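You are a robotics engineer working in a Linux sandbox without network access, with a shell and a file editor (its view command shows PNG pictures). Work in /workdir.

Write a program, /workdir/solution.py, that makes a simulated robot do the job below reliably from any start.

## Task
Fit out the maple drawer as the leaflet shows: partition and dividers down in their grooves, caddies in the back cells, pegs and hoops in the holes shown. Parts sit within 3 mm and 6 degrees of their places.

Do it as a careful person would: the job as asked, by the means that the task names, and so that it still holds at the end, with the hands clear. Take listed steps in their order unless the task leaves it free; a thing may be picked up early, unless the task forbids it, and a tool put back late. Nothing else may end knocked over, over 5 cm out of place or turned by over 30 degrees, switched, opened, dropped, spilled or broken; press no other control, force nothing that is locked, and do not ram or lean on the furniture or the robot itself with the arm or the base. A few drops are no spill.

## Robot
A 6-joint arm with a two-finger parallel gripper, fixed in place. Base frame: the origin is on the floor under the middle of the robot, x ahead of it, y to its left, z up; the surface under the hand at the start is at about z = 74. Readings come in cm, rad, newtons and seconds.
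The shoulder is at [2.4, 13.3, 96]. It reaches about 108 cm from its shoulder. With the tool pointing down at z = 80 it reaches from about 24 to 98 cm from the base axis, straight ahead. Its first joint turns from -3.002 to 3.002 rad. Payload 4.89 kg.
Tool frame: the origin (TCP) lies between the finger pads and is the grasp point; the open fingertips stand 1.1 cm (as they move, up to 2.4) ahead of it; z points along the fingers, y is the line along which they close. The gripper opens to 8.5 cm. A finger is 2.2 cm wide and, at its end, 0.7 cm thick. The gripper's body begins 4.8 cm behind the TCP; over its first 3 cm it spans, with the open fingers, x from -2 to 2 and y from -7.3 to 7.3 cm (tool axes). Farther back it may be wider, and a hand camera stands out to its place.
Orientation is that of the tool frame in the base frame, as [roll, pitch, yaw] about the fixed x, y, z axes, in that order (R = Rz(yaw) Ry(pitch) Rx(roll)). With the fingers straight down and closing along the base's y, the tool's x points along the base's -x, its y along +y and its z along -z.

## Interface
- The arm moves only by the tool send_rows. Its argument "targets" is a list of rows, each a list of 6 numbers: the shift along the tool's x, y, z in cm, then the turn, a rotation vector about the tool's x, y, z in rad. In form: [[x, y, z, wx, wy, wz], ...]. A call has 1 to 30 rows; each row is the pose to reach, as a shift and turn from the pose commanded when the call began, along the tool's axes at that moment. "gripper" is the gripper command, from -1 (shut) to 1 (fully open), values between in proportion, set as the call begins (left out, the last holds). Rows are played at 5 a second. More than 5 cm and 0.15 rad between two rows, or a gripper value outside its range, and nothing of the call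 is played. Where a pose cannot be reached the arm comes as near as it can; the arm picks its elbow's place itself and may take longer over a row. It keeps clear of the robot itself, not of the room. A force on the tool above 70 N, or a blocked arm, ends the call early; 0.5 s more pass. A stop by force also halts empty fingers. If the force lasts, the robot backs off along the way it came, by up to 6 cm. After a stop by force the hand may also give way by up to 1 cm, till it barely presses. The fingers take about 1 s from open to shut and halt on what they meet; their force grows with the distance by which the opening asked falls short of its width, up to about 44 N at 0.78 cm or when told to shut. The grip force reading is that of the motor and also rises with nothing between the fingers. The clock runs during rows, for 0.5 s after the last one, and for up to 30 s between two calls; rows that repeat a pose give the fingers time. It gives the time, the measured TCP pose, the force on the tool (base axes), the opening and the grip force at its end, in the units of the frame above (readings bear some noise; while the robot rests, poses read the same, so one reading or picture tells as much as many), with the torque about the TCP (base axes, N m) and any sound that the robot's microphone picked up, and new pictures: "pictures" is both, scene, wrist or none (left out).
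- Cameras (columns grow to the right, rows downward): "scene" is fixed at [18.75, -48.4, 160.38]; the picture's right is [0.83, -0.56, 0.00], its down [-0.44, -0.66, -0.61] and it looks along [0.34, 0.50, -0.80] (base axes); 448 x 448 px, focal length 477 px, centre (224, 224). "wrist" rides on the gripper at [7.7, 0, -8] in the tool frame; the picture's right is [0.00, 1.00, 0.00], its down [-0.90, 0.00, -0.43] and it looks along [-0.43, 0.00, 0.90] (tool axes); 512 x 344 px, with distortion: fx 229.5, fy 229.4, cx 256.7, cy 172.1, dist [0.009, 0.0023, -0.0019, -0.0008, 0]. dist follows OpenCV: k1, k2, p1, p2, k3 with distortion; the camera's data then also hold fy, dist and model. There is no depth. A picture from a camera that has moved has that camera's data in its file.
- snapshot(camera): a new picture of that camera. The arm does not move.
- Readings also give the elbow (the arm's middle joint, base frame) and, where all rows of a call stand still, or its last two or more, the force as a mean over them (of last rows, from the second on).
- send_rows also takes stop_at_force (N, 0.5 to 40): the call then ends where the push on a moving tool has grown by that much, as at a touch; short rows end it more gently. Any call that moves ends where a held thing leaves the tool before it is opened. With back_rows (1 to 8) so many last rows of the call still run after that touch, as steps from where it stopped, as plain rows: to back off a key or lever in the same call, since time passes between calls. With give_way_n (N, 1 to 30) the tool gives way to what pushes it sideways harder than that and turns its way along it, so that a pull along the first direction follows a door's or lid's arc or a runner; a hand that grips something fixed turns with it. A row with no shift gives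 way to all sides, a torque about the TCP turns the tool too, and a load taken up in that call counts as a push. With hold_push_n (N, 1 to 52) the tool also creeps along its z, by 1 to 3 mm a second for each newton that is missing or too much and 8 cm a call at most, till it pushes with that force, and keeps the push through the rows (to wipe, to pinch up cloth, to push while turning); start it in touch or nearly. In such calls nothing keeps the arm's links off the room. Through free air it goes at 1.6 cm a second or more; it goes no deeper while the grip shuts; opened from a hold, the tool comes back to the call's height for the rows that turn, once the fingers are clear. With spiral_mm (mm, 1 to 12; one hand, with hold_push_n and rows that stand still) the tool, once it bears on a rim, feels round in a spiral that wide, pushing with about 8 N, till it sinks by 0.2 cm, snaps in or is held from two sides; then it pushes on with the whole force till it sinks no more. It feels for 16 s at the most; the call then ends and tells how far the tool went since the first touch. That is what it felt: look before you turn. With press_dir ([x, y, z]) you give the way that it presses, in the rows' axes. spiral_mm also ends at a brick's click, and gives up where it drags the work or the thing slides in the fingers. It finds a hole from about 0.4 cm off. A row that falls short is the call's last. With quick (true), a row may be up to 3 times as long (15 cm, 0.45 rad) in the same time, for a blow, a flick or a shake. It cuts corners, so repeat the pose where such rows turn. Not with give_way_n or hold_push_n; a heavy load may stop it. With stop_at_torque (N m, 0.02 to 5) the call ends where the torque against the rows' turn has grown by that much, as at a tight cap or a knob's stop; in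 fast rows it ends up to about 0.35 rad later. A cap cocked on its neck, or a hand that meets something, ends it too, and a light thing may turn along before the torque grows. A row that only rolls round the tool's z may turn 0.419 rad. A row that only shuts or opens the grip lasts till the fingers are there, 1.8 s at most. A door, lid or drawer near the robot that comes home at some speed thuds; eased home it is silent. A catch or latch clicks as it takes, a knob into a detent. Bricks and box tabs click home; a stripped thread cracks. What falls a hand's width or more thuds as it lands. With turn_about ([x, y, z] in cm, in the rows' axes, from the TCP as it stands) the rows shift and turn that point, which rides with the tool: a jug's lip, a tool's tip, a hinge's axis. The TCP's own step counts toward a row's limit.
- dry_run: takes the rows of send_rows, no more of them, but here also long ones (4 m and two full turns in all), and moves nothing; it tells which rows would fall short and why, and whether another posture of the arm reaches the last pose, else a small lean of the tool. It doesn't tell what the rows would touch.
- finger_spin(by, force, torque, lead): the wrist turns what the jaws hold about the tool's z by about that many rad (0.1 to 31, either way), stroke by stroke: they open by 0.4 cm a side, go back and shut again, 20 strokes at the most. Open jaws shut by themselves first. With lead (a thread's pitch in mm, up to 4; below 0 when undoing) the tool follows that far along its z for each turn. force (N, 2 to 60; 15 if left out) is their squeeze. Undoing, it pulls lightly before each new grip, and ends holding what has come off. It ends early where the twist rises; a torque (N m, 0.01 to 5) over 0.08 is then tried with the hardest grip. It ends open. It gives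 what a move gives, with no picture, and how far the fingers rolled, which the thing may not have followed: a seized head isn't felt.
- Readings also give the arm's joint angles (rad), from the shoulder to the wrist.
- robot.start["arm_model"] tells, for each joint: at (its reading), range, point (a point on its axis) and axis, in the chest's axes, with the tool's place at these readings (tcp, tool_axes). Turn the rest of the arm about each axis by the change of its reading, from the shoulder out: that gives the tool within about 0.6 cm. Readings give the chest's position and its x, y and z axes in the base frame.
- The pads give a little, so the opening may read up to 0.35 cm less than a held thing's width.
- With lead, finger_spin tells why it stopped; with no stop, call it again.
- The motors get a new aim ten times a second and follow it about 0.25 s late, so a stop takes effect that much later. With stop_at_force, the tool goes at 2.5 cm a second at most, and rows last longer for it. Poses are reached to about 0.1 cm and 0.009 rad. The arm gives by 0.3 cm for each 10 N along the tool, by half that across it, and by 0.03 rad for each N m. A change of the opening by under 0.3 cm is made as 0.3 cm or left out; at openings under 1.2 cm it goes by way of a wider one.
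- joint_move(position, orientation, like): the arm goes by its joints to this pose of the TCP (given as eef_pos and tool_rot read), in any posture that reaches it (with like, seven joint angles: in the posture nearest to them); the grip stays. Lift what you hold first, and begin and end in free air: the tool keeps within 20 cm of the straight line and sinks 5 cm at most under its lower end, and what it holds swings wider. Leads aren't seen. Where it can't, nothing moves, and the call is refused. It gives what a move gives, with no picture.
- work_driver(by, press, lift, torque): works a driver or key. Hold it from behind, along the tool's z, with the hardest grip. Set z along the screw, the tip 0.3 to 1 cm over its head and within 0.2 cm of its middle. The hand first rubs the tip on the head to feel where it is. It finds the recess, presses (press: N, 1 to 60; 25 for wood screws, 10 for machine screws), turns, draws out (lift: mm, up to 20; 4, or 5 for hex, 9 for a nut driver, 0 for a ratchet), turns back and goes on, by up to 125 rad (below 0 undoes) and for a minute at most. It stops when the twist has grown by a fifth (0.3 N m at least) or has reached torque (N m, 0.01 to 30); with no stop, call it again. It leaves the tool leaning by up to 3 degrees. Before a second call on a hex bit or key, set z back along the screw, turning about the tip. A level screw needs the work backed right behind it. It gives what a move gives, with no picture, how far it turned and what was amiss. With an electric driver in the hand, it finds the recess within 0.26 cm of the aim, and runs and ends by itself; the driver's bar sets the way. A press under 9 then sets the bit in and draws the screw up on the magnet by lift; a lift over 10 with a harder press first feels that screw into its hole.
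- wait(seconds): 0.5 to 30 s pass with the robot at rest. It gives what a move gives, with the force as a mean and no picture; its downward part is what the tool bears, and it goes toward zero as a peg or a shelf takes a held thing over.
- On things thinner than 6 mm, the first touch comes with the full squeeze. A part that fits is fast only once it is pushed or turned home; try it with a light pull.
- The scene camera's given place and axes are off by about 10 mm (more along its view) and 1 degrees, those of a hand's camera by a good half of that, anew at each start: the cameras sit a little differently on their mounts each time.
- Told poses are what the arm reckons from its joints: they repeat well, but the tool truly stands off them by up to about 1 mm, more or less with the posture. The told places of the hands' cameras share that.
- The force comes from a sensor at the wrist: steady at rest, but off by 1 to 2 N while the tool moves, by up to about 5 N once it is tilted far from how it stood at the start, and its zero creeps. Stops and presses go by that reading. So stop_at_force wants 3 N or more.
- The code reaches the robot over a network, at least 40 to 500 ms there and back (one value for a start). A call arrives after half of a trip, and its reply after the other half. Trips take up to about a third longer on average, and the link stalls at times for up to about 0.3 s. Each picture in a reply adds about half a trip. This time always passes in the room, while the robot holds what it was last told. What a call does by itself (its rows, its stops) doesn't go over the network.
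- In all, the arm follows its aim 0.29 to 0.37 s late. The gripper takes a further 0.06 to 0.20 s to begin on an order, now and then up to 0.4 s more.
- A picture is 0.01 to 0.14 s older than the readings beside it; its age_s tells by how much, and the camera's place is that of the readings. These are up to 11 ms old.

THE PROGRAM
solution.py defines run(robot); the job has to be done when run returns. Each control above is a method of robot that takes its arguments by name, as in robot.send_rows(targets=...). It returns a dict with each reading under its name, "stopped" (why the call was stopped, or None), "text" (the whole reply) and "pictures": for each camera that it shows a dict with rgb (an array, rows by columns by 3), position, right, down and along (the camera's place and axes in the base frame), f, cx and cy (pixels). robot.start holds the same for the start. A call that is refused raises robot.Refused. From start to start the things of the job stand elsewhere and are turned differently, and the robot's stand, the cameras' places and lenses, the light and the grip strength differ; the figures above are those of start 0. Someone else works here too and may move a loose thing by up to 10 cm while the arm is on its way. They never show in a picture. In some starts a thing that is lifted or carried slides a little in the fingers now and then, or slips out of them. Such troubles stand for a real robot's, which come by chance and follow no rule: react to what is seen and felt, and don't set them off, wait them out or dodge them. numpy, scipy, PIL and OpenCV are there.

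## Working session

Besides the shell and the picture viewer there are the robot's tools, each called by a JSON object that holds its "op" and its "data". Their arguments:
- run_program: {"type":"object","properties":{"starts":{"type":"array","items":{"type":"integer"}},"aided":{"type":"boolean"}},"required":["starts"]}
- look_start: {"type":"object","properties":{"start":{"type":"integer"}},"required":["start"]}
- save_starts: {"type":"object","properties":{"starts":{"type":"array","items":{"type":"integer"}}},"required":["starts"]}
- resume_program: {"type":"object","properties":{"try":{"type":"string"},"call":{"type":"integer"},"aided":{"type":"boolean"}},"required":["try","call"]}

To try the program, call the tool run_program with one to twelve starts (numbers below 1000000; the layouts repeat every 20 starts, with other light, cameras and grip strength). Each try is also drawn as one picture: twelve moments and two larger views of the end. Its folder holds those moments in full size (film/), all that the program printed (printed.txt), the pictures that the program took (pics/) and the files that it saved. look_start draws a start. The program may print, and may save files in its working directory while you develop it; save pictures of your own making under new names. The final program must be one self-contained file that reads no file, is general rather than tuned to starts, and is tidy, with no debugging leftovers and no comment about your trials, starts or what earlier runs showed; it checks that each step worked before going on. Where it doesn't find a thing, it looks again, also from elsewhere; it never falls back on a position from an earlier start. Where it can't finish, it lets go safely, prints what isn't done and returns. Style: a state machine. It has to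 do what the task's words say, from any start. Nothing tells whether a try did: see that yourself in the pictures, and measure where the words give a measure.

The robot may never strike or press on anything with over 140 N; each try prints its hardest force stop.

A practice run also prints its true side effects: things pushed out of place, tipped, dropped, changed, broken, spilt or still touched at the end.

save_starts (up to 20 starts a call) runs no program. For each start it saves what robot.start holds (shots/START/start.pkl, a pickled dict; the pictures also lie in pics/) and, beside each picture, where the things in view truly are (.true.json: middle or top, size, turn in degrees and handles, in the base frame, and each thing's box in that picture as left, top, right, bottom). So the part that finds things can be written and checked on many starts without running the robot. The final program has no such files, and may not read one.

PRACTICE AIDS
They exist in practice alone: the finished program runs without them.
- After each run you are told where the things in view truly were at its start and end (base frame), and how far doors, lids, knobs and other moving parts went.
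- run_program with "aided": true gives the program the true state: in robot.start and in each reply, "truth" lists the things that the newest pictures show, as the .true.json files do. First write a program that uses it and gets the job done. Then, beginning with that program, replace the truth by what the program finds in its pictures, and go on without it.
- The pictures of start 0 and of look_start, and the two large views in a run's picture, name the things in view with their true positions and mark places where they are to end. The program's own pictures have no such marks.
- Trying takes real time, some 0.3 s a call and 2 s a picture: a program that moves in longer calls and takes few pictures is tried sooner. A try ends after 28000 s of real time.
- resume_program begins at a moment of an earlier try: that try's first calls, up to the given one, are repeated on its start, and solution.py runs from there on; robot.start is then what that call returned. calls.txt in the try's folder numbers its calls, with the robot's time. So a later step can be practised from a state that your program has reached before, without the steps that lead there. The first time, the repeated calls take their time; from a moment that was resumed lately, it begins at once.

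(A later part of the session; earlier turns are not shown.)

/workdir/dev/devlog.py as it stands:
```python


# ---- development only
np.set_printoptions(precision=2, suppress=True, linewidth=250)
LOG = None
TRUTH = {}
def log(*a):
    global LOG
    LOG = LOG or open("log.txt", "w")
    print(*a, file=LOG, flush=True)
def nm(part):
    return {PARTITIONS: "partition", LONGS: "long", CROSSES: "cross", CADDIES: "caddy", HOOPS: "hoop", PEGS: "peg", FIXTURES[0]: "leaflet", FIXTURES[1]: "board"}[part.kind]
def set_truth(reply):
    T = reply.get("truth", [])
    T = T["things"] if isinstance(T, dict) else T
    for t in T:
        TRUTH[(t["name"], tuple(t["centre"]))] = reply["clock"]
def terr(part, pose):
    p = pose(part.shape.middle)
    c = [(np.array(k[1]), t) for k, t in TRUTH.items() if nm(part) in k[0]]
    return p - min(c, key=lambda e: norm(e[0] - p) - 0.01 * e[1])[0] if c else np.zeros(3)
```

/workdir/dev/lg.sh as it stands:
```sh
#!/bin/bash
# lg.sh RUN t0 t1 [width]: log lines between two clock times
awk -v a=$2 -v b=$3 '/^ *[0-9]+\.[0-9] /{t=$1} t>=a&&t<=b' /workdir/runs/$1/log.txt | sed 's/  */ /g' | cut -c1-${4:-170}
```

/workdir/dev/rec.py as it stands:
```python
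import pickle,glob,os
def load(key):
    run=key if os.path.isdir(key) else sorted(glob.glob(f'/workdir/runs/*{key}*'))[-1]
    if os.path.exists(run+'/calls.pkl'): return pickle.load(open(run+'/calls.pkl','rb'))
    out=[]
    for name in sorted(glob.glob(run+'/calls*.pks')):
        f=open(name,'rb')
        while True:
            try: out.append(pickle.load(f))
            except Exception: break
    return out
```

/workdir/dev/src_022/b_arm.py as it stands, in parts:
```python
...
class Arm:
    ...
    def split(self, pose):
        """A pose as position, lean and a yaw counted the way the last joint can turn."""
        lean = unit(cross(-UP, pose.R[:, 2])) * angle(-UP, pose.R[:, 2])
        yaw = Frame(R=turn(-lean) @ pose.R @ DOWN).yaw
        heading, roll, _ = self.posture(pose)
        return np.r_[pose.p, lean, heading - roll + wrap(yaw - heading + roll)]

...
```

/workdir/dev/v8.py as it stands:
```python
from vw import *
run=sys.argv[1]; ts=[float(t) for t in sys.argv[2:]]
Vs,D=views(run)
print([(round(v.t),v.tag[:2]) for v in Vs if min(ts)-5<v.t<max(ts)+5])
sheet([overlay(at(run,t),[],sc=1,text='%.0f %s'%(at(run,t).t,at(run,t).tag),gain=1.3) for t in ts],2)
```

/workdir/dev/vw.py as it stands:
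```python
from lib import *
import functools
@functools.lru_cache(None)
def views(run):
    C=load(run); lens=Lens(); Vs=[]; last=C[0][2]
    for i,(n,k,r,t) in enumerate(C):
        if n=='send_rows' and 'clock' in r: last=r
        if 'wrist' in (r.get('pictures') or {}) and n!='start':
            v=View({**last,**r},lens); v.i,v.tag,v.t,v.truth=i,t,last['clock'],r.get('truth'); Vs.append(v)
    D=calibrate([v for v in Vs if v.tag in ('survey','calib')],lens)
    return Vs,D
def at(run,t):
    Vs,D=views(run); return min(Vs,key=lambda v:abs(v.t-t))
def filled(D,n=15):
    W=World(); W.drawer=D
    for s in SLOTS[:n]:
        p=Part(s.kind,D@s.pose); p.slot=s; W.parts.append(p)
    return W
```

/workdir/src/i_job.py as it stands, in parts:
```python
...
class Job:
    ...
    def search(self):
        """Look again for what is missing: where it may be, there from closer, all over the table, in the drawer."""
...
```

```bash
cd /workdir; dev/lg.sh 022_start156 666 813 200 | grep -v "drawer edges\|track board\|track leaflet" | head -110; dev/lg.sh 022_start156 940 1000 200 | grep -A1 "hoop"
```

```text
 666.0 choose hoop [69.06 -5.38 91.56] w 2.41
 chose 0
 chose 1 [ 60.94 -29.04 79.03] [-0. 0. 1.] True [ 70.96 -29.02 79.05] [ 0. -0. 1.] True
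 666.0 approach hoop [69.06 -5.38 91.56] w 2.41
 plan cost 0.35 grip [0. 0. 1.02] lean 0.00 open 3.4299999999999997 roll -2.27
 track hoop sup 0.68 col 0.97 n 162 step [-0.01 0.02 -0. ] 0.007 err [0. 0. 0.]
 670.3 grasp hoop [ 60.94 -29.13 90.17] w 3.39
 at pick [-0.02 0.02 -0.03 1.63 -2.14 3.9 ] 
 track hoop sup 0.61 col -0.80 n 146 step [ 0.06 0.15 -0. ] 0.018 err [0. 0. 0.]
 closed 1.43 step [-0.17 -0.04 -0.03 0. -0. 0.02]
 677.9 carry hoop [ 60.95 -29.04 83.73] w 1.43
 682.7 align hoop [64.33 -5.6 93.03] w 1.4
 held hoop 0.40 [-0. 0.03 -0. 0.11] 0.55 [ 0.15 -0.01 -0. -0.92] *0.54 [-0.24 -0.02 0.33 -0.77] err [0. 0. 0.]
 off [-0.08 -0.22 -6.13] [-7.44 0.78 2.43]
 held hoop *0.54 [ 0. -0.02 0. 0.03] 0.55 [ 0.04 -0.02 -0. -0.86] 0.58 [-0.04 -0.01 0.11 0.37] err [0. 0. 0.]
 off [-0.04 -0.01 -0.03] [ 0.74 3.77 -4.74]
 686.9 insert hoop [64.27 -5.81 86.93] w 1.4
 down 0.59 [ 0.02 -0.03] [ 0.6 -0.4 1.3] [0.08, 0.05, 0.04] stopped in row 5: the force on the tool changed by
 searched 0.58 [0.07 0. ] [1.2 1.4 5.5] [0.03, 0.0, 0.04] 
 down 0.57 [ 0.05 -0.01] [ 0. -0.2 2.7] [0.21, 0.05, 0.04] stopped in row 3: the force on the tool changed by
 searched -0.48 [0.22 0.33] [-0.02 -0.14 7.33] [-0.05, 0.09, 0.01] stopped in row 10: it sank and bears again, or is held from two sides;
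 down -0.48 [0.23 0.34] [ 0.2 -0.5 1.3] [0.05, 0.04, 0.02] 
 swivel [0.06 0. 0.02] 35 err [0. 0. 0.]
 held hoop *0.72 [-0.02 0.01 0. 5.83] 0.68 [-0.06 0. 0.01 -0.24] 0.49 [-0.03 0.02 0.3 -0.16] 0.77 [ -0.03 0.02 0.31 -81.66] err [0. 0. 0.]
 pins True [-0.08 0.36 -0.42] [-0.35 0.37 -0.49]
 707.0 align hoop [64.43 -5.48 88.68] w 1.4
 swivel [-0.02 -0.01 -0.01] 27 err [0. 0. 0.]
 held hoop *0.47 [-0.05 0.01 0.11 -3.9 ] 0.42 [-0.1 -0. 0.01 0.37] 0.47 [-0.09 0.01 0.17 -0.15] 0.47 [-0.07 0.01 0.14 -0.47] err [0. 0. 0.]
 off [-0.07 -0.24 -1.93] [-10.65 28.25 16.22]
 swivel [ 0. 0. -0.] 27 err [0. 0. 0.]
 held hoop 0.53 [ 0.01 -0. 0.01 -2.85] 0.44 [ 0.34 -0.02 -0. 0.56] 0.54 [-0.05 -0.01 0.08 0.07] *0.70 [-0.02 -0.04 -0.11 47.75] err [0. 0. 0.]
 off [-0.07 -0.06 -0.06] [ 46.91 -12.24 -3.25]
 swivel [ 0. -0. 0.] 43 err [0. 0. 0.]
 held hoop *0.70 [ 0.01 -0. -0.01 -1.55] 0.71 [ 0.02 -0. 0. -0.85] 0.71 [-0.02 0. 0.04 0.39] 0.71 [ 0.02 -0. -0.03 -2.87] err [0. 0. 0.]
 off [-0.08 0.04 -0.09] [ 0.55 -4.9 -2.53]
 713.4 insert hoop [64.39 -5.75 86.73] w 1.4
 down 0.50 [ 0.08 -0.02] [ 0.8 -2. -0.1] [-0.06, 0.0, 0.07] stopped in row 5: the force on the tool changed by
 searched 0.47 [ 0.04 -0.05] [ 1.8 -2.5 3. ] [0.01, -0.07, 0.01] 
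 down 0.46 [ 0.03 -0.08] [ 0.5 -2.3 0.6] [0.0, -0.02, 0.05] stopped in row 3: the force on the tool changed by
 searched 0.28 [ 0.13 -0.54] [ 0.19 -2.46 8.18] [-0.06, 0.06, -0.01] stopped in row 10: it sank and bears again, or is held from two sides;
 down 0.11 [ 0.25 -0.37] [0.6 1.1 0. ] [0.23, -0.05, 0.06] stopped in row 3: the force on the tool changed by
 swivel [ 0.03 -0.01 -0. ] 45 err [0. 0. 0.]
 held hoop *0.72 [ 0.06 0. -0.07 -8.6 ] 0.63 [ 0.03 0. 0. -1.45] 0.52 [-0.02 0.02 0.16 0.51] 0.76 [ 0.11 0. -0.14 -14.65] err [0. 0. 0.]
 pins True [ 0.04 0. -0.01] [-0.14 -0. 0.51]
 736.3 centre hoop [64.6 -6.08 84.65] w 1.43
 736.3 release hoop [64.6 -6.08 84.65] w 1.43
 sits hoop sup 0.42 col -0.48 [-0.05 -0.11 -0.04]
 742.1 choose hoop [64.63 -6.51 92.21] w 2.41
 chose 0
 chose 1 [ 70.96 -29.02 79.05] [ 0. -0. 1.] True
 742.1 approach hoop [64.63 -6.51 92.21] w 2.41
 plan cost 0.33 grip [0. 0. 1.02] lean 0.00 open 3.4299999999999997 roll -2.18
 track hoop sup 0.63 col 0.97 n 163 step [-0.03 0.02 -0. ] 0.003 err [0. 0. 0.]
 746.3 grasp hoop [ 70.95 -29.05 90.34] w 3.39
 at pick [-0.04 0.02 0.01 4.22 -1.49 -3.2 ] 
 track hoop sup 0.70 col -0.43 n 147 step [0.06 0.03 0. ] 0.015 err [0. 0. 0.]
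 closed 1.43 step [-0.07 -0.03 0. 0.01 -0. 0.01]
 753.5 carry hoop [ 70.97 -29.03 83.79] w 1.43
 758.6 align hoop [60.27 -5.35 95.94] w 1.43
 held hoop *0.60 [-0. -0.03 0. -0.02] 0.67 [ 0.07 0.03 -0. -1.61] 0.59 [-0.02 -0.02 0.16 0.37] err [0. 0. 0.]
 off [ 0. -0.03 -9.34] [ 1.61 6.54 -3.54]
 held hoop *0.60 [-0. 0.04 0. -0.83] 0.33 [-0.45 0.04 0. 0.84] 0.59 [-0.05 0.06 0.11 0.08] err [0. 0. 0.]
 off [0.13 0.08 0.02] [ 4.02 11.65 4.96]
 held hoop 0.49 [0.01 0.07 0. 1.43] 0.58 [ 0.08 0.07 0. -1.41] *0.58 [0.02 0.07 0.09 0.63] err [0. 0. 0.]
 off [0.04 0. 0.12] [-0.44 8.4 4.46]
 765.8 insert hoop [60.35 -5.36 86.57] w 1.4
 down 0.81 [ 0.06 -0.05] [ 1.4 -2.1 -1.1] [-0.11, -0.05, 0.09] stopped in row 4: the force on the tool changed by
 searched 0.71 [ 0.04 -0.07] [ 0.9 -3.4 4. ] [-0.08, -0.01, 0.1] 
 down 0.66 [ 0.02 -0.12] [ 1.4 -4.3 0.6] [-0.08, -0.1, 0.02] stopped in row 3: the force on the tool changed by
 searched 0.35 [ 0.37 -0.69] [ 0.58 -3.74 8.14] [-0.02, 0.01, 0.02] stopped in row 10: it sank and bears again, or is held from two sides;
 down 0.22 [ 0.45 -0.58] [ 0.5 1.7 -0.2] [0.2, -0.05, 0.03] stopped in row 3: the force on the tool changed by
 swivel [-0.04 0. -0. ] 47 err [0. 0. 0.]
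 held hoop *0.69 [-0.02 -0. -0.01 2.25] 0.64 [ 0.01 -0. -0.01 -0.74] 0.68 [-0.02 -0. 0.02 0.82] 0.70 [-0.04 0. 0.02 5.56] err [0. 0. 0.]
 pins True [-0.15 0.04 0.67] [0.02 0.05 0.07]
 790.9 align hoop [60.74 -6.02 88.52] w 1.4
 swivel [-0.01 0. -0.01] 42 err [0. 0. 0.]
 held hoop *0.62 [-0.04 0. 0.05 2.32] 0.62 [ 0.02 0. -0. -0.56] 0.62 [-0.04 0. 0.09 0.64] 0.62 [-0.06 0. 0.08 4.78] err [0. 0. 0.]
 off [-0.4 0.49 -1.88] [-44.93 -48.84 -14.48]
 swivel [-0. -0. 0.] 53 err [0. 0. 0.]
 held hoop *0.76 [-0.01 0. 0.02 1.87] 0.76 [ 0.02 0. -0. -0.92] 0.76 [-0.01 0. 0.04 0.77] 0.76 [-0.01 0. 0.02 1.94] err [0. 0. 0.]
 off [ 0.05 -0.05 -0.01] [ 9.52 1.44 -5.44]
 swivel [ 0. 0. -0.] 51 err [0. 0. 0.]
 held hoop *0.76 [-0.01 0. 0. 0.47] 0.76 [ 0.02 -0. -0. -0.97] 0.76 [-0.02 0. 0.04 0.6 ] 0.76 [-0.02 0. 0.01 2. ] err [0. 0. 0.]
 off [ 0.03 0.04 -0.05] [ 1.57 -0.91 3.3 ]
 797.5 insert hoop [60.32 -5.61 86.71] w 1.4
 down 0.79 [ 0.05 -0.01] [0.6 0.2 1.2] [0.08, 0.01, 0.04] stopped in row 4: the force on the tool changed by
 searched 0.62 [ 0.01 -0.02] [ 0.5 -0.1 0. ] [0.03, 0.03, 0.04] 
 down -0.10 [0.04 0.03] [1.2 0.4 0.8] [0.02, 0.01, -0.02] stopped in row 4: the force on the tool changed by
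 swivel [ 0.01 -0. -0. ] 43 err [0. 0. 0.]
 held hoop *0.71 [ 0. 0. -0. 0.32] 0.72 [ 0.02 -0. -0. -0.59] 0.72 [-0.01 0. 0.02 0.66] 0.71 [ 0. 0. -0. 0.2] err [0. 0. 0.]
 pins True [ 0.17 -0.05 -0.12] [ 0.07 -0.05 -0.02]
 807.5 centre hoop [60.39 -5.53 84.46] w 1.4
 807.5 release hoop [60.39 -5.53 84.46] w 1.4
 sits hoop sup 0.71 col 0.86 [-0.01 -0.01 -0.04]
 sits hoop sup 0.63 col 0.91 [-0.02 -0.09 -0.04]
 or sup 0.62 [-0.02 -0.01 0. 0.01 -0.01 0. ]
 sits hoop sup 0.65 col 0.84 [ 0.04 -0.04 -0.03]
 or sup 0.63 [-0.03 0.01 -0.02 -0. -0.01 -0. ]
 sits hoop sup 0.34 col -0.71 [-0.11 -0.01 0.03]
 or sup 0.41 [-0.33 -0.08 0.67 0.02 -0.06 0.02]
```

```bash
cd /workdir/dev; export OMP_NUM_THREADS=1 OPENBLAS_NUM_THREADS=1; python v8.py 022_start155 166 171 176 182
```

```text
[(167, 'se'), (172, 'se'), (178, 'se'), (183, 'se')]
```

View /workdir/dev/t.png

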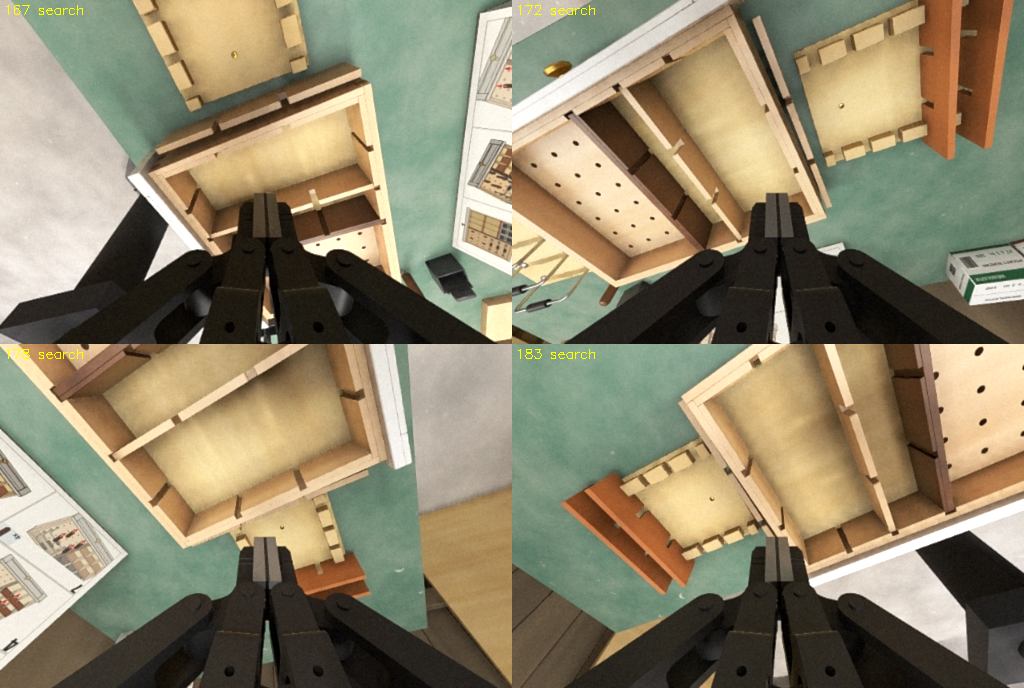

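```bash
cd /workdir; F='drawer edges\|track board\|track leaflet\|chose'; dev/lg.sh 022_start151 465 510 170 | grep -v "$F" | head -40; echo; dev/lg.sh 022_start153 700 758 170 | grep -v "$F" | head -50
```

```text
 505.9 centre peg [61.18 -7.3 83.55] w 1.96
 505.9 release peg [61.18 -7.3 83.55] w 1.96
 sits peg sup 0.15 col 0.50 [0.06 0. 0. ]
 LOSE [61.1 -7.33 90.98] None None
 509.6 search peg [61.1 -7.33 90.98] w 2.92
 sits partition sup 0.74 col 0.68 [-0.17 0. -0.06]
 or sup 0.74 [-0.01 0. -0.01 -0.01 0.01 0. ]
 sits long sup 0.86 col 0.90 [-0.01 -0. -0.04]
 or sup 0.81 [-0.02 0.01 0. -0.05 -0. 0. ]
 sits cross sup 0.87 col 0.70 [ 0.02 0.01 -0.06]
 or sup 0.87 [ 0.02 0.01 0. -0.01 -0. 0. ]
 sits cross sup 0.84 col 0.76 [-0.03 0. -0.09]
 or sup 0.84 [-0.06 -0. -0.01 -0.02 -0. 0. ]
 sits caddy sup 0.54 col 0.34 [-0.26 0.07 -0.04]
 or sup 0.59 [ 0.07 -0.02 -0. 0.01 0.01 0. ]
 sits caddy sup 0.58 col 0.13 [-0.15 0.04 -0.04]
 or sup 0.60 [-0.01 0.03 -0. -0. 0.01 0.03]
 sits hoop sup 0.67 col 0.97 [0.05 0.02 0. ]
 or sup 0.64 [-0.04 0.01 -0.01 -0. -0.01 0. ]
 sits hoop sup 0.54 col 0.98 [ 0.04 -0.01 -0.01]
 or sup 0.54 [-0.04 0.01 0. -0. -0.01 -0. ]
 sits hoop sup 0.65 col 0.95 [-0.01 0.02 -0.02]
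 or sup 0.64 [ 0.03 -0. -0. 0. 0. -0. ]
 sits peg sup 0.80 col 0.81 [ 0.01 -0. -0.02]
 or sup 0.80 [ 0.01 0.01 0.01 -0. 0.01 0. ]
 find peg True 0.70,0.81/0.0*

 747.7 align peg [55.99 -1.15 86.62] w 1.96
 held peg 0.13 [ 0. -0.03 -0. 0.02] *0.39 [ 0.32 0.06 -0. 0.08] 0.30 [0.09 0.03 0.35 0.39] err [0. 0. 0.]
 off [ 0.51 -0.64 -1.53] [12.67 41.29 20.99]
 held peg *0.29 [ 0. 0.02 -0. 0.14] 0.34 [0.33 0. 0. 0.21] 0.32 [0.08 0.02 0.56 0.46] err [0. 0. 0.]
 off [-0.02 -0.05 -0.08] [-3.69 -2.12 2.07]
 749.8 insert peg [56.54 -1.74 85.17] w 1.96
 down -0.27 [ 0.05 -0.03] [-1.1 0.7 1.5] [-0.07, -0.12, 0.01] stopped in row 6: the force on the tool changed by
 753.6 centre peg [56.59 -1.85 82.72] w 1.96
 753.6 release peg [56.59 -1.85 82.72] w 1.96
 sits peg sup 0.23 col -0.67 [ 0.18 -0.1 0.01]
 LOSE [56.6 -1.89 90.21] None None
 757.6 search peg [56.6 -1.89 90.21] w 2.96
 sits partition sup 0.70 col 0.70 [-0.14 -0.04 -0.03]
 or sup 0.70 [-0. 0.01 -0.01 0.04 0. 0. ]
 sits long sup 0.81 col 0.45 [0.03 0.02 0.01]
 or sup 0.80 [ 0. 0. 0.01 0. -0. 0. ]
 sits cross sup 0.80 col 0.37 [ 0.11 -0.04 -0.04]
 or sup 0.79 [-0.02 0.03 0.04 -0. -0.01 0.01]
 sits cross sup 0.83 col 0.73 [ 0.06 -0.02 0.05]
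 or sup 0.83 [-0.05 -0. -0.02 0. -0.01 -0. ]
 sits caddy sup 0.50 col -0.32 [-0.05 0. -0.01]
 or sup 0.50 [-0.04 0.05 -0.15 0.01 0.04 0.04]
 sits caddy sup 0.55 col -0.10 [-0.18 -0.02 -0.01]
 or sup 0.53 [ 0.07 0.01 -0.06 0.02 0.02 0. ]
 sits hoop sup 0.59 col 0.92 [0.04 0.03 0.08]
 or sup 0.60 [-0.05 -0. 0.02 -0. -0.01 0. ]
 sits hoop sup 0.45 col 0.73 [ 0.04 0.01 -0.02]
 or sup 0.44 [-0.11 0.09 0.12 -0.01 -0.01 0.01]
 sits hoop sup 0.64 col 0.85 [ 0.05 -0.02 0.06]
 or sup 0.63 [ 0.01 -0.03 -0.01 0.01 0. 0. ]
 sits peg sup 0.80 col 0.82 [-0.04 0.02 0. ]
 or sup 0.80 [ 0.04 -0.03 0.06 0.01 0.01 0. ]
 sits peg sup 0.77 col 0.75 [ 0. -0. -0.01]
 or sup 0.77 [-0. -0.04 0.03 0.01 0. 0. ]
 sits peg sup 0.23 col 0.27 [-0.2 -0.05 0.04]
 or sup 0.33 [ 0.25 -0.08 0.66 0.04 0.03 0. ]
 find board False
 find peg False
 find board False 0.75,-0.40/0.0
 find peg False
 find peg True 0.83,0.72/0.0* 0.74,0.81/0.0* 0.73,0.81/0.0*
 find peg True 0.75,0.81/0.0* 0.74,0.81/0.0*
```

```bash
cd /workdir; F='track board\|track leaflet\|chose'; dev/lg.sh 022_start161 70 290 170 | grep -v "$F" | head -120
```

```text
 85.4 grasp partition [52.41 41.21 87.33] w 3.11
 at pick [ 0.05 -0.06 0.06 -1.04 -1.93 -2.26] 
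 track partition sup 0.80 col 0.78 n 97 step [ 0. -0.02 -0.01] 0.001 err [0. 0. 0.]
 closed 1.19 step [ 0.05 -0.08 0.08 -0. -0. -0. ]
 92.3 carry partition [52.45 41.23 80.81] w 1.19
 96.8 align partition [53.47 14.68 91.04] w 1.19
 held partition *0.56 [-0. -0.04 -0. 0.03] 0.33 [ 0.31 -0.04 -0. -0.01] 0.54 [-0.01 -0.04 0.07 -0.58] err [0. 0. 0.]
 drawer edges [-0.03 -0.01 0.43] sup 0.92 n 206 [23] [ 0.01 -0. -0.22]
 off [-0.02 0.04 -2.46] [ 0. -1.02 2.93]
 held partition *0.49 [-0. -0.03 -0. 0.12] 0.34 [-0.21 -0.03 0.01 0.46] 0.53 [ 0.09 -0.04 2.06 0.52] err [0. 0. 0.]
 drawer edges [0.05 0.01 0.38] sup 0.91 n 151 [23] [-0. -0. -0.86]
 off [0.01 0.04 0.01] [ 0.43 -1.14 2.52]
 100.1 insert partition [53.49 14.71 88.57] w 1.19
 down 5.11 [-0.04 -0.07] [-0.3 -1.1 -0.6] [-0.03, 0.04, 0.04] stopped in row 6: the force on the tool changed by
 105.5 straighten partition [53.58 14.74 90.34] w 1.19
 on rim 0.05 [-1.18 0.25 5.77] 
 112.2 carry partition [53.59 -4.57 87.41] w 1.19
 116.2 align partition [53.45 14.77 91.11] w 1.19
 held partition *0.34 [-0. -0.03 -0. -0.02] 0.40 [-0.29 -0.03 0. 0.09] 0.48 [ 0.04 -0.04 1.91 0.53] err [0. 0. 0.]
 drawer edges [-0.05 -0. 0.28] sup 0.92 n 204 [23] [ 0.02 -0.01 0.22]
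 off [ 0.02 -0. -2.38] [-0.34 -1.12 -0.09]
 held partition *0.34 [-0. 0.01 -0. 0.02] 0.35 [-0.29 0. 0. 0.06] 0.43 [0.03 0. 1.73 0.25] err [0. 0. 0.]
 drawer edges [-0.02 0.02 -0.37] sup 0.91 n 158 [23] [ 0.01 -0.01 -0.24]
 off [ 0.02 -0. 0.02] [ 0.05 -1.14 -0.59]
 119.5 insert partition [53.44 14.77 88.71] w 1.19
 down 5.76 [-0.03 -0.07] [-0.9 0. -1.6] [-0.07, -0.11, -0.03] stopped in row 3: the force on the tool changed by
 129.7 straighten partition [53.38 14.79 90.54] w 1.19
 on rim -0.13 [0.78 0.94 6.08] 
 136.3 carry partition [53.45 -4.56 87.38] w 1.19
 140.4 align partition [53.38 14.76 91.11] w 1.19
 held partition *0.29 [-0. 0.02 -0. -0.01] 0.40 [-0.29 0.02 0. 0.07] 0.49 [-0.01 0.01 2.01 0.2 ] err [0. 0. 0.]
 drawer edges [0.04 0.01 0.48] sup 0.93 n 206 [23] [ 0. -0.02 -0.37]
 off [ 0.12 -0.02 -2.41] [ 0.45 -1.13 -0.4 ]
 held partition 0.18 [-0. -0.05 -0. -0.04] *0.36 [ 0.61 -0.05 0. 0.05] 0.46 [ 0. -0.06 1.94 0.05] err [0. 0. 0.]
 drawer edges [-0.03 0.02 0.15] sup 0.93 n 155 [23] [ 0.02 -0. -0.02]
 off [ 0.03 -0.05 0.08] [ 0.45 -1.13 -0.26]
 143.6 insert partition [53.45 14.81 88.62] w 1.19
 down 5.17 [-0.07 -0.07] [-0.2 -0.6 -1.2] [0.03, -0.05, 0.02] stopped in row 3: the force on the tool changed by
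 153.9 straighten partition [53.43 14.73 90.53] w 1.19
 on rim -0.14 [0.5 0.81 6.18] 
 160.6 carry partition [53.5 -4.52 87.34] w 1.19
 165.9 set_aside partition [52.4 41.22 91.25] w 1.19
 held partition *0.58 [-0.01 0.14 -0. -0.03] 0.55 [-0.16 0.15 0. 0.4 ] 0.47 [-0.11 0.15 0.2 -0.21] err [0. 0. 0.]
 drawer edges [-0.02 -0.02 0.42] sup 0.87 n 246 [1] 
 held partition *0.60 [-0. -0.01 -0. 0.39] 0.49 [-0.22 -0.01 0. 0.74] 0.64 [-0.04 -0.01 -0.02 0.19] err [0. 0. 0.]
 drawer edges [ 0. -0.01 0.24] sup 0.86 n 88 [0] 
 aside -0.16 [ 0. -0. 1.] [-1. -0.7 1.2] stopped in row 8: the force on the tool changed by
 track partition sup 0.84 col 0.81 n 600 step [-0.01 -0. 0.05] 0.003 err [0. 0. 0.]
 197.4 choose partition [56.55 39.74 99.56] w 2.13
 197.4 approach partition [56.55 39.74 99.56] w 2.13
 plan cost 0.64 grip [ 0. 0. -0.02] lean 0.00 open 3.2 roll 0.51
 track partition sup 0.88 col 0.86 n 166 step [-0.01 0.02 -0. ] 0.001 err [0. 0. 0.]
 205.4 grasp partition [52.41 41.18 87.24] w 3.11
 at pick [-0.02 0.03 -0.02 1.33 0.21 0.63] 
 track partition sup 0.89 col 0.76 n 113 step [ 0.01 -0.02 -0. ] 0.002 err [0. 0. 0.]
 closed 1.19 step [-0.04 0.02 -0.02 0. 0. -0. ]
 212.1 carry partition [52.34 41.16 80.69] w 1.19
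 216.6 align partition [53.36 14.66 91.01] w 1.19
 held partition *0.53 [ 0. -0.05 -0. -0.14] 0.34 [ 0.31 -0.05 -0. -0.01] 0.44 [-0. -0.07 2.07 0.1 ] err [0. 0. 0.]
 drawer edges [ 0. 0.02 -0.51] sup 0.93 n 201 [23] [ 0.01 -0.01 -0.18]
 off [ 0.04 0.06 -2.53] [-1.21 -2.52 0.57]
 held partition *0.47 [ 0. 0. 0. -0.1] 0.33 [ 0.57 -0. -0. -0.08] 0.48 [ 0. -0.01 2.21 0.23] err [0. 0. 0.]
 drawer edges [0. 0.02 1.02] sup 0.92 n 154 [23] [-0. 0. -0.69]
 off [-0.06 0.05 -0.02] [-0.79 -2.42 0.99]
 219.8 insert partition [53.46 14.69 88.5 ] w 1.19
 down 5.98 [-0.04 -0. ] [-0.6 -0.1 -0.1] [-0.03, -0.1, -0.02] stopped in row 2: the force on the tool changed by
 229.9 straighten partition [53.37 14.76 90.27] w 1.19
 on rim 0.01 [-1.36 0.15 6.1 ] 
 236.5 carry partition [53.46 -4.59 87.27] w 1.19
 240.6 align partition [53.39 14.72 91.09] w 1.19
 held partition *0.39 [-0. -0.02 -0. -0.06] 0.33 [ 0.33 -0.02 -0. -0.01] 0.44 [ 0.03 -0.02 2.07 0.44] err [0. 0. 0.]
 drawer edges [-0.01 0.01 0.1 ] sup 0.93 n 204 [23] [ 0.01 -0. -0.34]
 off [ 0.01 0.04 -2.5 ] [-0.36 -2.35 0.83]
 held partition *0.39 [-0. -0.02 -0. -0.05] 0.34 [-0.3 -0.02 0. 0.02] 0.44 [-0.01 -0.05 2.32 -0.2 ] err [0. 0. 0.]
 drawer edges [-0.01 -0.01 0.49] sup 0.92 n 152 [23] [-0. -0.01 -0.69]
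 off [ 0.05 -0.03 0.02] [-0.36 -2.3 0.59]
 243.7 insert partition [53.34 14.8 88.57] w 1.19
 down 5.69 [-0.07 -0.07] [-0.3 -0.5 -0.5] [0.01, -0.07, -0.03] stopped in row 3: the force on the tool changed by
 254.0 straighten partition [53.36 14.77 90.44] w 1.19
 on rim -0.13 [-0.58 -1.57 5.21] 
 260.6 carry partition [53.45 -4.47 87.24] w 1.19
 264.6 align partition [53.43 14.79 91.19] w 1.19
 held partition 0.17 [-0. -0.01 -0. -0.01] 0.23 [-0.29 -0.01 0. 0.06] *0.42 [-0.05 -0.05 2.11 -0.31] err [0. 0. 0.]
 drawer edges [ 0.01 -0.01 0.37] sup 0.94 n 207 [23] [ 0. -0.01 -0.37]
 off [-0.03 -0.04 -2.63] [-2.39 -9.3 4.61]
 held partition *0.28 [-0. 0.01 -0. -0.03] 0.34 [-0.24 0.01 0. 0.32] 0.48 [0.01 0.01 2.05 0.34] err [0. 0. 0.]
 drawer edges [0. 0.03 0.84] sup 0.92 n 149 [23] [-0. 0. -0.59]
 off [ 0.05 -0.01 -0.01] [ 7. -6.29 3.67]
 held partition *0.39 [-0. 0.01 -0. -0.03] 0.35 [ 0.33 0.01 -0. -0.01] 0.48 [0.01 0.01 2.03 0.34] err [0. 0. 0.]
 drawer edges [-0.01 -0.01 0.29] sup 0.91 n 156 [23] [ 0.01 -0. -0.24]
 off [-0.07 0.03 -0.03] [ 3.3 -0.25 2.7 ]
 276.5 insert partition [53.47 14.72 88.59] w 1.19
 down 2.73 [-0.01 -0.09] [-0.6 -1.3 -1.1] [0.07, -0.13, 0.07] stopped in row 9: the force on the tool changed by
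 searched 2.51 [-0.03 -0.09] [ 0.4 -3.4 -0.5] [0.08, -0.07, 0.09] 
 down -0.18 [-0.05 -0.09] [ 0.2 -0.8 -0.5] [0.06, 0.04, 0.04] stopped in row 8: the force on the tool changed by
```

```bash
cd /workdir; F='drawer edges\|track board\|track leaflet\|chose'; dev/lg.sh 022_start151 440 506 170 | grep -v "$F" | tail -22; echo; dev/lg.sh 022_start153 640 748 170 | grep -v "$F" | tail -32; cd dev; export OMP_NUM_THREADS=1 OPENBLAS_NUM_THREADS=1; cat lib.py | head -60
```

```text
 443.2 align peg [60.47 -7.54 91.5 ] w 2.0
 held peg *0.62 [ 0. -0.02 0. 0.33] 0.62 [ 0.06 -0.03 -0.01 -0.82] 0.65 [-0.05 -0.01 0.14 0.23] err [0. 0. 0.]
 off [ 0.09 0. -6.37] [ 0.61 -1.01 -1.75]
 held peg 0.51 [0.01 0.01 0. 0.55] 0.59 [ 0.13 0. -0. -0.5 ] *0.63 [-0.12 0.02 0.27 0.5 ] err [0. 0. 0.]
 off [-0.15 0.02 0.31] [ 0.59 -1.51 -0.7 ]
 held peg *0.61 [-0. -0.01 -0.01 0.07] 0.68 [-0.09 -0. 0.01 0.64] 0.68 [-0.05 -0.01 -0. 0.62] err [0. 0. 0.]
 off [-0. 0.01 0.01] [ 0.56 -1.58 -0.81]
 447.8 insert peg [60.45 -7.55 85.39] w 2.0
 down 0.68 [ 0.05 -0.06] [-0.9 0. 0.9] [0.0, -0.14, 0.02] stopped in row 4: the force on the tool changed by
 searched 0.59 [ 0.27 -0.08] [-0.2 0.62 7.62] [0.22, -0.01, 0.0] 
 down 0.55 [ 0.24 -0.2 ] [ 0.1 -0.4 0.3] [-0.06, -0.1, 0.02] stopped in row 3: the force on the tool changed by
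 searched 0.35 [ 0.72 -0.21] [-0.17 0.69 7.44] [0.28, 0.02, -0.03] 
 down 0.31 [ 0.76 -0.28] [-0.5 -0.2 0.6] [0.01, -0.03, 0.02] stopped in row 3: the force on the tool changed by
 searched 0.24 [0.76 0.2 ] [ 0.9 -0.19 7.65] [-0.37, -0.29, 0.07] 
 down 0.25 [0.72 0.23] [-0.3 -0.2 1.2] [0.07, -0.03, 0.0] stopped in row 3: the force on the tool changed by
 sits peg sup 0.67 col 0.52 [0.15 0.19 0.03]
 505.9 centre peg [61.18 -7.3 83.55] w 1.96
 505.9 release peg [61.18 -7.3 83.55] w 1.96
 sits peg sup 0.15 col 0.50 [0.06 0. 0. ]
 LOSE [61.1 -7.33 90.98] None None

 678.8 align peg [55.94 -1.36 87.13] w 1.96
 held peg 0.41 [ -0.02 0.06 -0.04 -15.27] 0.37 [-0.56 -0. 0. 0.21] 0.40 [-0.11 0.06 0.12 -0.51] *0.73 [-0.12 0.07 -0.45 31.55] err [0. 0. 0.]
 off [ 0.13 -0.43 -2.49] [ 2.59 -24.73 3.9 ]
 held peg *0.66 [-0.04 0.01 -0.03 9.93] 0.54 [-0.09 0.01 -0. 0.69] 0.60 [-0.05 0.01 0.05 0.18] 0.70 [-0.14 0.01 0.06 26.42] err [0. 0. 0.]
 off [-0.05 -0.01 -0.05] [ -1.96 -10.45 4.03]
 held peg 0.63 [-0. -0.01 0.03 -1.88] 0.70 [ 0.06 -0. 0. -0.86] *0.72 [-0.09 -0.02 0.17 0.16] 0.68 [-0.11 -0.01 0.14 11.56] err [0. 0. 0.]
 off [-0.13 0.01 0.19] [ 1.48 -3.74 4.39]
 684.9 insert peg [56.06 -1.8 84.58] w 1.96
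 down 0.72 [0.05 0.02] [-1. 0.3 1. ] [-0.03, -0.18, 0.02] stopped in row 4: the force on the tool changed by
 searched 0.55 [0.29 0.15] [-1.24 0.31 8.15] [0.01, -0.11, 0.0] 
 down 0.53 [0.33 0.16] [-1. -0.6 0.8] [0.0, -0.24, 0.0] stopped in row 2: the force on the tool changed by
 searched 0.38 [-0.07 0.05] [-0.88 0.16 8.29] [-0.04, -0.35, 0.01] 
 down 0.35 [-0.17 0.07] [-1.5 -0.5 1.5] [0.02, -0.2, -0.01] stopped in row 2: the force on the tool changed by
 searched 0.22 [-0.14 0.6 ] [-1.01 -0.31 8.12] [-0.11, 0.0, 0.02] 
 down 0.12 [0.01 0.62] [-1.1 0.3 0. ] [-0.05, -0.15, 0.01] stopped in row 3: the force on the tool changed by
 sits peg sup 0.06 col -0.55 [-0.01 0.01 -0. ]
 747.7 align peg [55.99 -1.15 86.62] w 1.96
 held peg 0.13 [ 0. -0.03 -0. 0.02] *0.39 [ 0.32 0.06 -0. 0.08] 0.30 [0.09 0.03 0.35 0.39] err [0. 0. 0.]
 off [ 0.51 -0.64 -1.53] [12.67 41.29 20.99]
 held peg *0.29 [ 0. 0.02 -0. 0.14] 0.34 [0.33 0. 0. 0.21] 0.32 [0.08 0.02 0.56 0.46] err [0. 0. 0.]
 off [-0.02 -0.05 -0.08] [-3.69 -2.12 2.07]
import sys,glob,os,warnings; sys.path[:0]=['/workdir/dev']
from rec import load
for _f in ('a_base','b_arm','b2_shapes','c_camera','d_fit','e_drawer','f_search','g_world','h_plan','i_job'):
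    if os.path.exists(f'/workdir/src/{_f}.py'): exec(compile(open(f'/workdir/src/{_f}.py').read(),_f+'.py','exec'))
exec(open('/workdir/dev/devlog.py').read()); LOG=sys.stdout
np.set_printoptions(precision=2,suppress=True,linewidth=200)
H24=np.array([[(i-2.5)*4.0,(1.5-j)*4.3,0] for i in range(6) for j in range(4)])
def calib(C):
    mount=np.zeros(6); b=[t for t in C[1][2]['truth'] if 'drawer' in t['name']][0]
    D=level(*b["centre"][:2],76.2,np.radians(b["yaw"]+90))@level(1.9,-10.05,0)
    idx=[i for i in range(45) if C[i][2].get('pictures') and C[i][3]=='partition:carry']
    V=[View(C[i][2],mount) for i in [1,2,3,4,5,6]+idx[:1]]; S=[dark_spots(v.rgb) for v in V]
    for gate in (1.6,.5,.4):
        G=D(H24); obs=[]
        for v,sp in zip(V,S):
            d=norm(G[:,None]-v.on_plane(sp[:,:2],D.p[2])[None]); m=np.where(d.min(1)<gate)[0]; obs.append((m,sp[d.argmin(1)[m],:2]))
        def res(x):
            mount[:]=x[4:]; G=level(*x[:4])(H24); return np.concatenate([(v.project(G[m])-h).ravel() for v,(m,h) in zip(V,obs)])
        x=least_squares(res,np.r_[D.p,D.yaw,mount],loss='soft_l1',f_scale=.3).x; res(x); D=level(*x[:4])
    return mount,D
def overlay(v,items,sc=2,box=None,screen=None,mask=False,text='',gain=1):
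    im=np.clip(v.rgb[:,:,::-1]*float(gain),0,255).astype(np.uint8)
    im=cv2.resize(im,None,fx=sc,fy=sc,interpolation=cv2.INTER_CUBIC)
    if mask:
        cs,_=cv2.findContours(cv2.resize(v.free,None,fx=sc,fy=sc,interpolation=0),cv2.RETR_LIST,cv2.CHAIN_APPROX_NONE); cv2.drawContours(im,cs,-1,(255,0,255),1)
    for k,(sh,p) in enumerate(items):
        _,px,_=seen_outline(v,sh,p,screen or Solid())
        for q in px: cv2.circle(im,tuple(np.round(((q+.5)*sc-.5)*8).astype(int).tolist()),8,[(0,255,0),(0,255,255),(255,255,0)][k%3],-1,cv2.LINE_AA,3)
    if box is not None:
        x,y,w,h=[int(b*sc) for b in box]; im=cv2.copyMakeBorder(im,h,h,w,w,0)[y+h:y+2*h,x+w:x+2*w].copy()
    cv2.putText(im,text,(3,14),0,.45,(0,255,255),1)
    return im
def sheet(ims,cols,name='/workdir/dev/t.png'):
    ims=list(ims)
    while len(ims)%cols: ims.append(ims[0]*0)
    cv2.imwrite(name,np.vstack([np.hstack(ims[i:i+cols]) for i in range(0,len(ims),cols)]))
def tpose(t):
    n=t['name']; y=np.radians(t['yaw']); c=t['centre']
    if 'peg' in n and t['tilt']>45: return Frame(c,spin(y+np.pi/2)@turn([0,np.pi/2,0]))@Frame([0,0,3.75])
    return level(c[0],c[1],t['foot_top_z'][1]-0.72*('hoop' in n),y)
def tshape(t):
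    n=t['name']
    for k,s in (('partition',PARTITION),('long',LONG_DIVIDER),('cross',CROSS_DIVIDER),('caddy',CADDY),('hoop',HOOP),('peg',PEG)):
        if k in n: return s
```

```bash
cd /workdir/dev; cat > st1.py <<'EOF'
import re,glob,sys,collections,numpy as np
rows=[]
for f in sorted(glob.glob('/workdir/runs/01[3-9]_*/log.txt')+glob.glob('/workdir/runs/02*/log.txt')):
    run=f.split('/')[-2]; cur=None; st=None
    for l in open(f):
        m=re.match(r' *(\d+\.\d) (\w+) ([a-z ]*?) ?\[',l)
        if m:
            st=m.group(2)
            if st=='grasp': cur=dict(run=run,t=float(m.group(1)),name=m.group(3),held=[],downs=[],ins=0,grip=grip,out='?'); rows.append(cur)
            if st=='insert' and cur: cur['ins']+=1
            continue
        if 'plan cost' in l: grip=float(re.search(r'lean (\S+)',l).group(1)) if 'lean' in l else 0
        if not cur: continue
        if l.startswith('   closed'): cur['w']=float(l.split()[1]); cur['step']=[float(x) for x in re.findall(r'-?\d+\.\d*',l.split('step')[1])]
        if l.startswith('   held') and cur['ins']==0:
            h=re.findall(r'(\*?)(\d\.\d\d) \[([^\]]*)\]',l)
            k=[i for i,x in enumerate(h) if x[0]]
            if k: cur['held'].append((k[0],[float(x) for x in h[k[0]][2].split()],[float(x[1]) for x in h]))
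        if l.startswith('   down'): cur['downs'].append((cur['ins'],float(l.split()[1]),[float(x) for x in re.search(r'\[([^\]]*)\]',l).group(1).split()]))
        if 'LOSE' in l: cur['out']='lose '+st; cur=None
import pickle; pickle.dump(rows,open('cache/st1.pkl','wb'))
for name in ('peg','hoop','caddy','partition','long divider','cross divider'):
    R=[r for r in rows if r['name']==name and r['downs'] and r['grip']<0.4]
    lim=0.28 if name in('peg','hoop') else 1.5
    for lab,sel in (('firm',lambda r:all(h[0]==0 for h in r['held'])),('slip',lambda r:any(h[0] for h in r['held']))):
        Q=[r for r in R if sel(r)]; ok=[r['downs'][0][1] for r in Q if r['downs'][0][1]<lim]; bad=[r['downs'][0][1] for r in Q if r['downs'][0][1]>=lim]
        print(name,lab,len(Q),'first ok',len(ok),'h %.2f+-%.2f'%(np.mean(ok),np.std(ok)),'caught',sorted(bad))
EOF
python st1.py
```

```text
peg firm 160 first ok 140 h -0.06+-0.06 caught [0.75, 0.76, 0.79, 0.81, 0.81, 0.83, 0.84, 0.85, 0.85, 0.86, 0.86, 0.86, 0.86, 0.87, 0.87, 0.89, 0.89, 0.9, 0.9, 0.9]
peg slip 21 first ok 11 h -0.17+-0.07 caught [0.64, 0.68, 0.69, 0.72, 0.73, 0.74, 0.75, 0.76, 1.15, 1.85]
hoop firm 163 first ok 128 h -0.06+-0.07 caught [0.58, 0.72, 0.79, 0.79, 0.79, 0.8, 0.81, 0.82, 0.83, 0.83, 0.84, 0.84, 0.84, 0.85, 0.85, 0.85, 0.85, 0.86, 0.86, 0.89, 0.89, 0.89, 0.89, 0.89, 0.9, 0.9, 0.9, 0.91, 0.92, 0.92, 0.95, 0.95, 1.0, 1.17, 1.84]
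hoop slip 22 first ok 5 h -0.06+-0.06 caught [0.58, 0.59, 0.65, 0.66, 0.68, 0.69, 0.69, 0.73, 0.75, 0.75, 0.76, 0.77, 0.78, 0.81, 0.84, 0.85, 1.09]
caddy firm 143 first ok 143 h -0.02+-0.05 caught []
caddy slip 14 first ok 13 h -0.05+-0.16 caught [4.45]
partition firm 63 first ok 56 h -0.09+-0.03 caught [2.4, 5.11, 5.87, 5.92, 5.94, 5.98, 6.2]
partition slip 5 first ok 4 h -0.14+-0.05 caught [5.77]
long divider firm 105 first ok 98 h -0.06+-0.11 caught [2.19, 4.99, 5.46, 5.94, 6.0, 6.06, 6.27]
long divider slip 28 first ok 24 h -0.20+-0.07 caught [4.0, 5.76, 5.87, 5.88]
cross divider firm 91 first ok 65 h -0.05+-0.13 caught [2.41, 2.44, 2.47, 2.54, 2.57, 2.57, 2.57, 2.59, 2.63, 2.63, 2.68, 2.7, 2.71, 2.73, 2.73, 2.75, 2.76, 2.76, 3.02, 5.31, 5.32, 5.67, 5.8, 5.99, 6.06, 6.1]
cross divider slip 38 first ok 18 h -0.12+-0.40 caught [1.89, 2.08, 2.16, 2.19, 2.28, 2.29, 2.31, 2.32, 2.32, 2.36, 2.47, 2.58, 3.13, 4.8, 5.16, 5.35, 5.42, 5.44, 5.69, 5.99]
```

```bash
cd /workdir/dev; cat > st2.py <<'EOF'
import pickle,numpy as np
rows=pickle.load(open('cache/st1.pkl','rb'))
for name in ('peg','hoop'):
    print(name)
    for r in rows:
        if r['name']==name and r['downs'] and r['grip']<0.4 and r['downs'][0][1]>=0.28:
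            slip=[ (h[0],h[1][0],h[1][2]) for h in r['held'] if h[0]]
            d=r['downs']
            if len(d)>2 or d[-1][1]>0.1 or r['out']!='?': print(r['run'][:3]+r['run'][9:],int(r['t']),slip,'step',r['step'][0],'|',' '.join('%d:%.2f(%.2f,%.2f)'%(x[0],x[1],*x[2]) for x in d[:7]),r['out'])
    Q=[r for r in rows if r['name']==name and r['downs'] and r['grip']<0.4 and r['downs'][0][1]>=0.28 and len(r['downs'])==2 and r['downs'][-1][1]<=0.1]
    print(len(Q),'second ok; offsets',[tuple(r['downs'][1][2]) for r in Q])
EOF
python st2.py
```

```text
peg
01369 407 [] step -0.0 | 1:0.75(-0.02,0.01) 1:0.62(0.17,-0.10) 1:-0.44(0.56,0.02) ?
01584 422 [] step 0.08 | 1:0.84(0.04,-0.02) 1:-0.11(0.27,0.03) lose release
019128 438 [(1, 0.23, -0.0)] step -0.08 | 1:1.15(0.03,-0.02) 1:0.12(-0.12,-0.00) ?
019128 471 [] step 0.02 | 1:0.90(-0.12,0.00) 1:0.82(-0.16,0.31) 1:-0.22(0.03,0.01) ?
020136 895 [(2, 0.2, 2.52), (2, 0.05, 2.35)] step -0.01 | 1:1.85(-0.00,-0.03) 1:1.77(0.25,-0.00) 1:1.78(0.16,0.07) 1:1.77(-0.34,0.31) 2:1.76(0.02,0.08) 2:1.78(0.25,0.05) 2:1.76(0.39,0.11) lose approach
021145 497 [] step 0.01 | 1:0.81(-0.05,0.01) 1:-0.18(0.18,-0.05) 2:0.86(-0.04,0.03) 2:-0.13(-0.02,0.03) ?
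021145 645 [(2, -0.03, 0.15)] step 0.0 | 1:0.64(0.04,0.00) 1:-0.30(0.23,0.01) 2:-0.11(0.02,0.01) ?
022151 431 [(2, -0.12, 0.27)] step -0.04 | 1:0.68(0.05,-0.06) 1:0.55(0.24,-0.20) 1:0.31(0.76,-0.28) 1:0.25(0.72,0.23) lose release
022153 618 [(2, -0.07, 0.19)] step -0.05 | 1:0.73(-0.05,0.02) 1:0.48(-0.13,0.28) 1:0.24(-0.15,0.42) 2:0.72(0.05,0.02) 2:0.53(0.33,0.16) 2:0.35(-0.17,0.07) 2:0.12(0.01,0.62) lose release
22 second ok; offsets [(0.05, 0.2), (-0.14, -0.07), (0.11, 0.17), (-0.12, 0.0), (0.27, 0.03), (-0.05, -0.31), (-0.08, 0.05), (0.11, -0.08), (0.12, 0.08), (-0.16, 0.11), (0.12, 0.14), (0.3, 0.02), (0.11, -0.07), (0.14, -0.16), (-0.16, -0.12), (0.06, 0.1), (0.23, 0.12), (-0.04, 0.1), (-0.05, 0.05), (0.18, 0.1), (0.24, -0.02), (0.07, 0.25)]
hoop
019128 356 [] step 0.03 | 1:0.85(0.02,0.02) 1:0.71(-0.03,0.13) 1:-0.21(-0.04,0.02) ?
020137 647 [(2, 0.03, 0.47)] step -0.01 | 1:0.77(0.01,-0.03) 1:0.67(0.04,-0.10) 1:0.29(0.14,-0.52) 1:-0.08(0.16,-0.25) ?
020137 779 [] step -0.02 | 1:0.85(-0.00,-0.03) 1:0.80(0.02,-0.08) 1:0.14(-0.13,-0.67) ?
020141 671 [] step -0.03 | 1:0.91(0.02,-0.03) 1:0.70(0.01,-0.05) 1:-0.21(0.12,0.07) ?
021142 1244 [] step -0.01 | 1:0.89(0.04,-0.05) 1:0.78(0.00,-0.17) 1:0.38(-0.07,-0.84) 1:0.22(-0.04,-0.72) ?
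021143 698 [] step 0.01 | 1:1.00(0.02,0.01) 1:0.95(0.02,0.06) 1:-0.11(0.20,0.15) ?
021144 504 [] step -0.01 | 1:0.92(0.02,0.02) 1:0.83(0.02,0.12) 1:0.49(-0.09,0.67) 1:0.39(0.01,0.62) ?
021144 647 [(2, -0.04, 0.16)] step 0.03 | 1:0.66(0.03,-0.08) 1:0.50(0.01,-0.22) 1:-0.21(0.56,-0.39) ?
021146 439 [] step 0.0 | 1:0.58(-0.01,-0.06) 1:0.52(0.06,-0.11) 1:-0.46(0.34,0.12) ?
021146 719 [(2, -0.25, 0.25)] step -0.07 | 1:1.09(0.03,-0.04) 1:1.01(0.05,0.03) 1:0.50(-0.39,-0.23) 1:0.47(-0.35,-0.15) lose release
021146 1295 [] step -0.04 | 1:1.17(-0.01,-0.02) 1:0.99(0.03,0.02) 1:-0.53(0.46,-0.34) lose release
021146 1454 [] step 0.05 | 1:1.84(0.04,0.00) 1:1.81(0.01,0.12) 1:0.67(0.02,-0.26) 1:0.62(-0.08,-0.19) lose release
021147 838 [(2, 0.01, 0.17)] step -0.07 | 1:0.69(0.01,-0.00) 1:0.60(-0.00,0.10) 1:-0.34(0.30,-0.02) ?
021148 470 [] step -0.03 | 1:0.95(0.01,-0.01) 1:0.78(-0.03,0.11) 1:-0.19(-0.10,-0.04) ?
021148 724 [(2, -0.08, 0.5)] step 0.11 | 1:0.84(0.03,0.04) 1:0.84(0.03,0.06) 1:0.26(0.49,-0.71) lose release
022156 616 [(2, -0.02, 0.11)] step 0.03 | 1:0.76(0.08,-0.00) 1:0.72(0.03,-0.11) 1:-0.27(0.31,-0.01) ?
022156 670 [(2, -0.24, 0.33)] step -0.17 | 1:0.59(0.02,-0.03) 1:0.57(0.05,-0.01) 1:-0.48(0.23,0.34) 2:0.50(0.08,-0.02) 2:0.46(0.03,-0.08) 2:0.11(0.25,-0.37) ?
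022156 746 [(2, 0.02, 0.09)] step -0.07 | 1:0.81(0.06,-0.05) 1:0.66(0.02,-0.12) 1:0.22(0.45,-0.58) 2:0.79(0.05,-0.01) 2:-0.10(0.04,0.03) ?
022158 500 [(1, 0.11, 0.0)] step -0.04 | 1:0.85(0.03,-0.03) 1:0.75(0.05,-0.15) 1:-0.17(0.08,-0.03) ?
022158 548 [] step 0.09 | 1:0.86(-0.03,0.00) 1:0.69(0.01,-0.17) 1:0.04(0.09,-0.22) ?
32 second ok; offsets [(0.02, 0.05), (0.02, 0.01), (0.02, -0.01), (0.05, -0.01), (0.05, -0.04), (0.03, -0.05), (0.05, -0.05), (-0.03, -0.01), (0.02, -0.0), (0.02, 0.02), (0.03, 0.02), (0.0, -0.0), (-0.01, 0.03), (0.05, 0.05), (0.02, 0.01), (0.05, 0.0), (0.09, 0.01), (0.06, 0.07), (-0.06, 0.03), (0.01, 0.08), (0.05, -0.05), (-0.03, -0.02), (0.0, 0.03), (0.03, -0.02), (0.05, 0.02), (0.07, -0.02), (0.04, 0.03), (0.02, 0.09), (0.09, -0.06), (0.05, -0.0), (-0.04, 0.05), (0.03, 0.04)]
```

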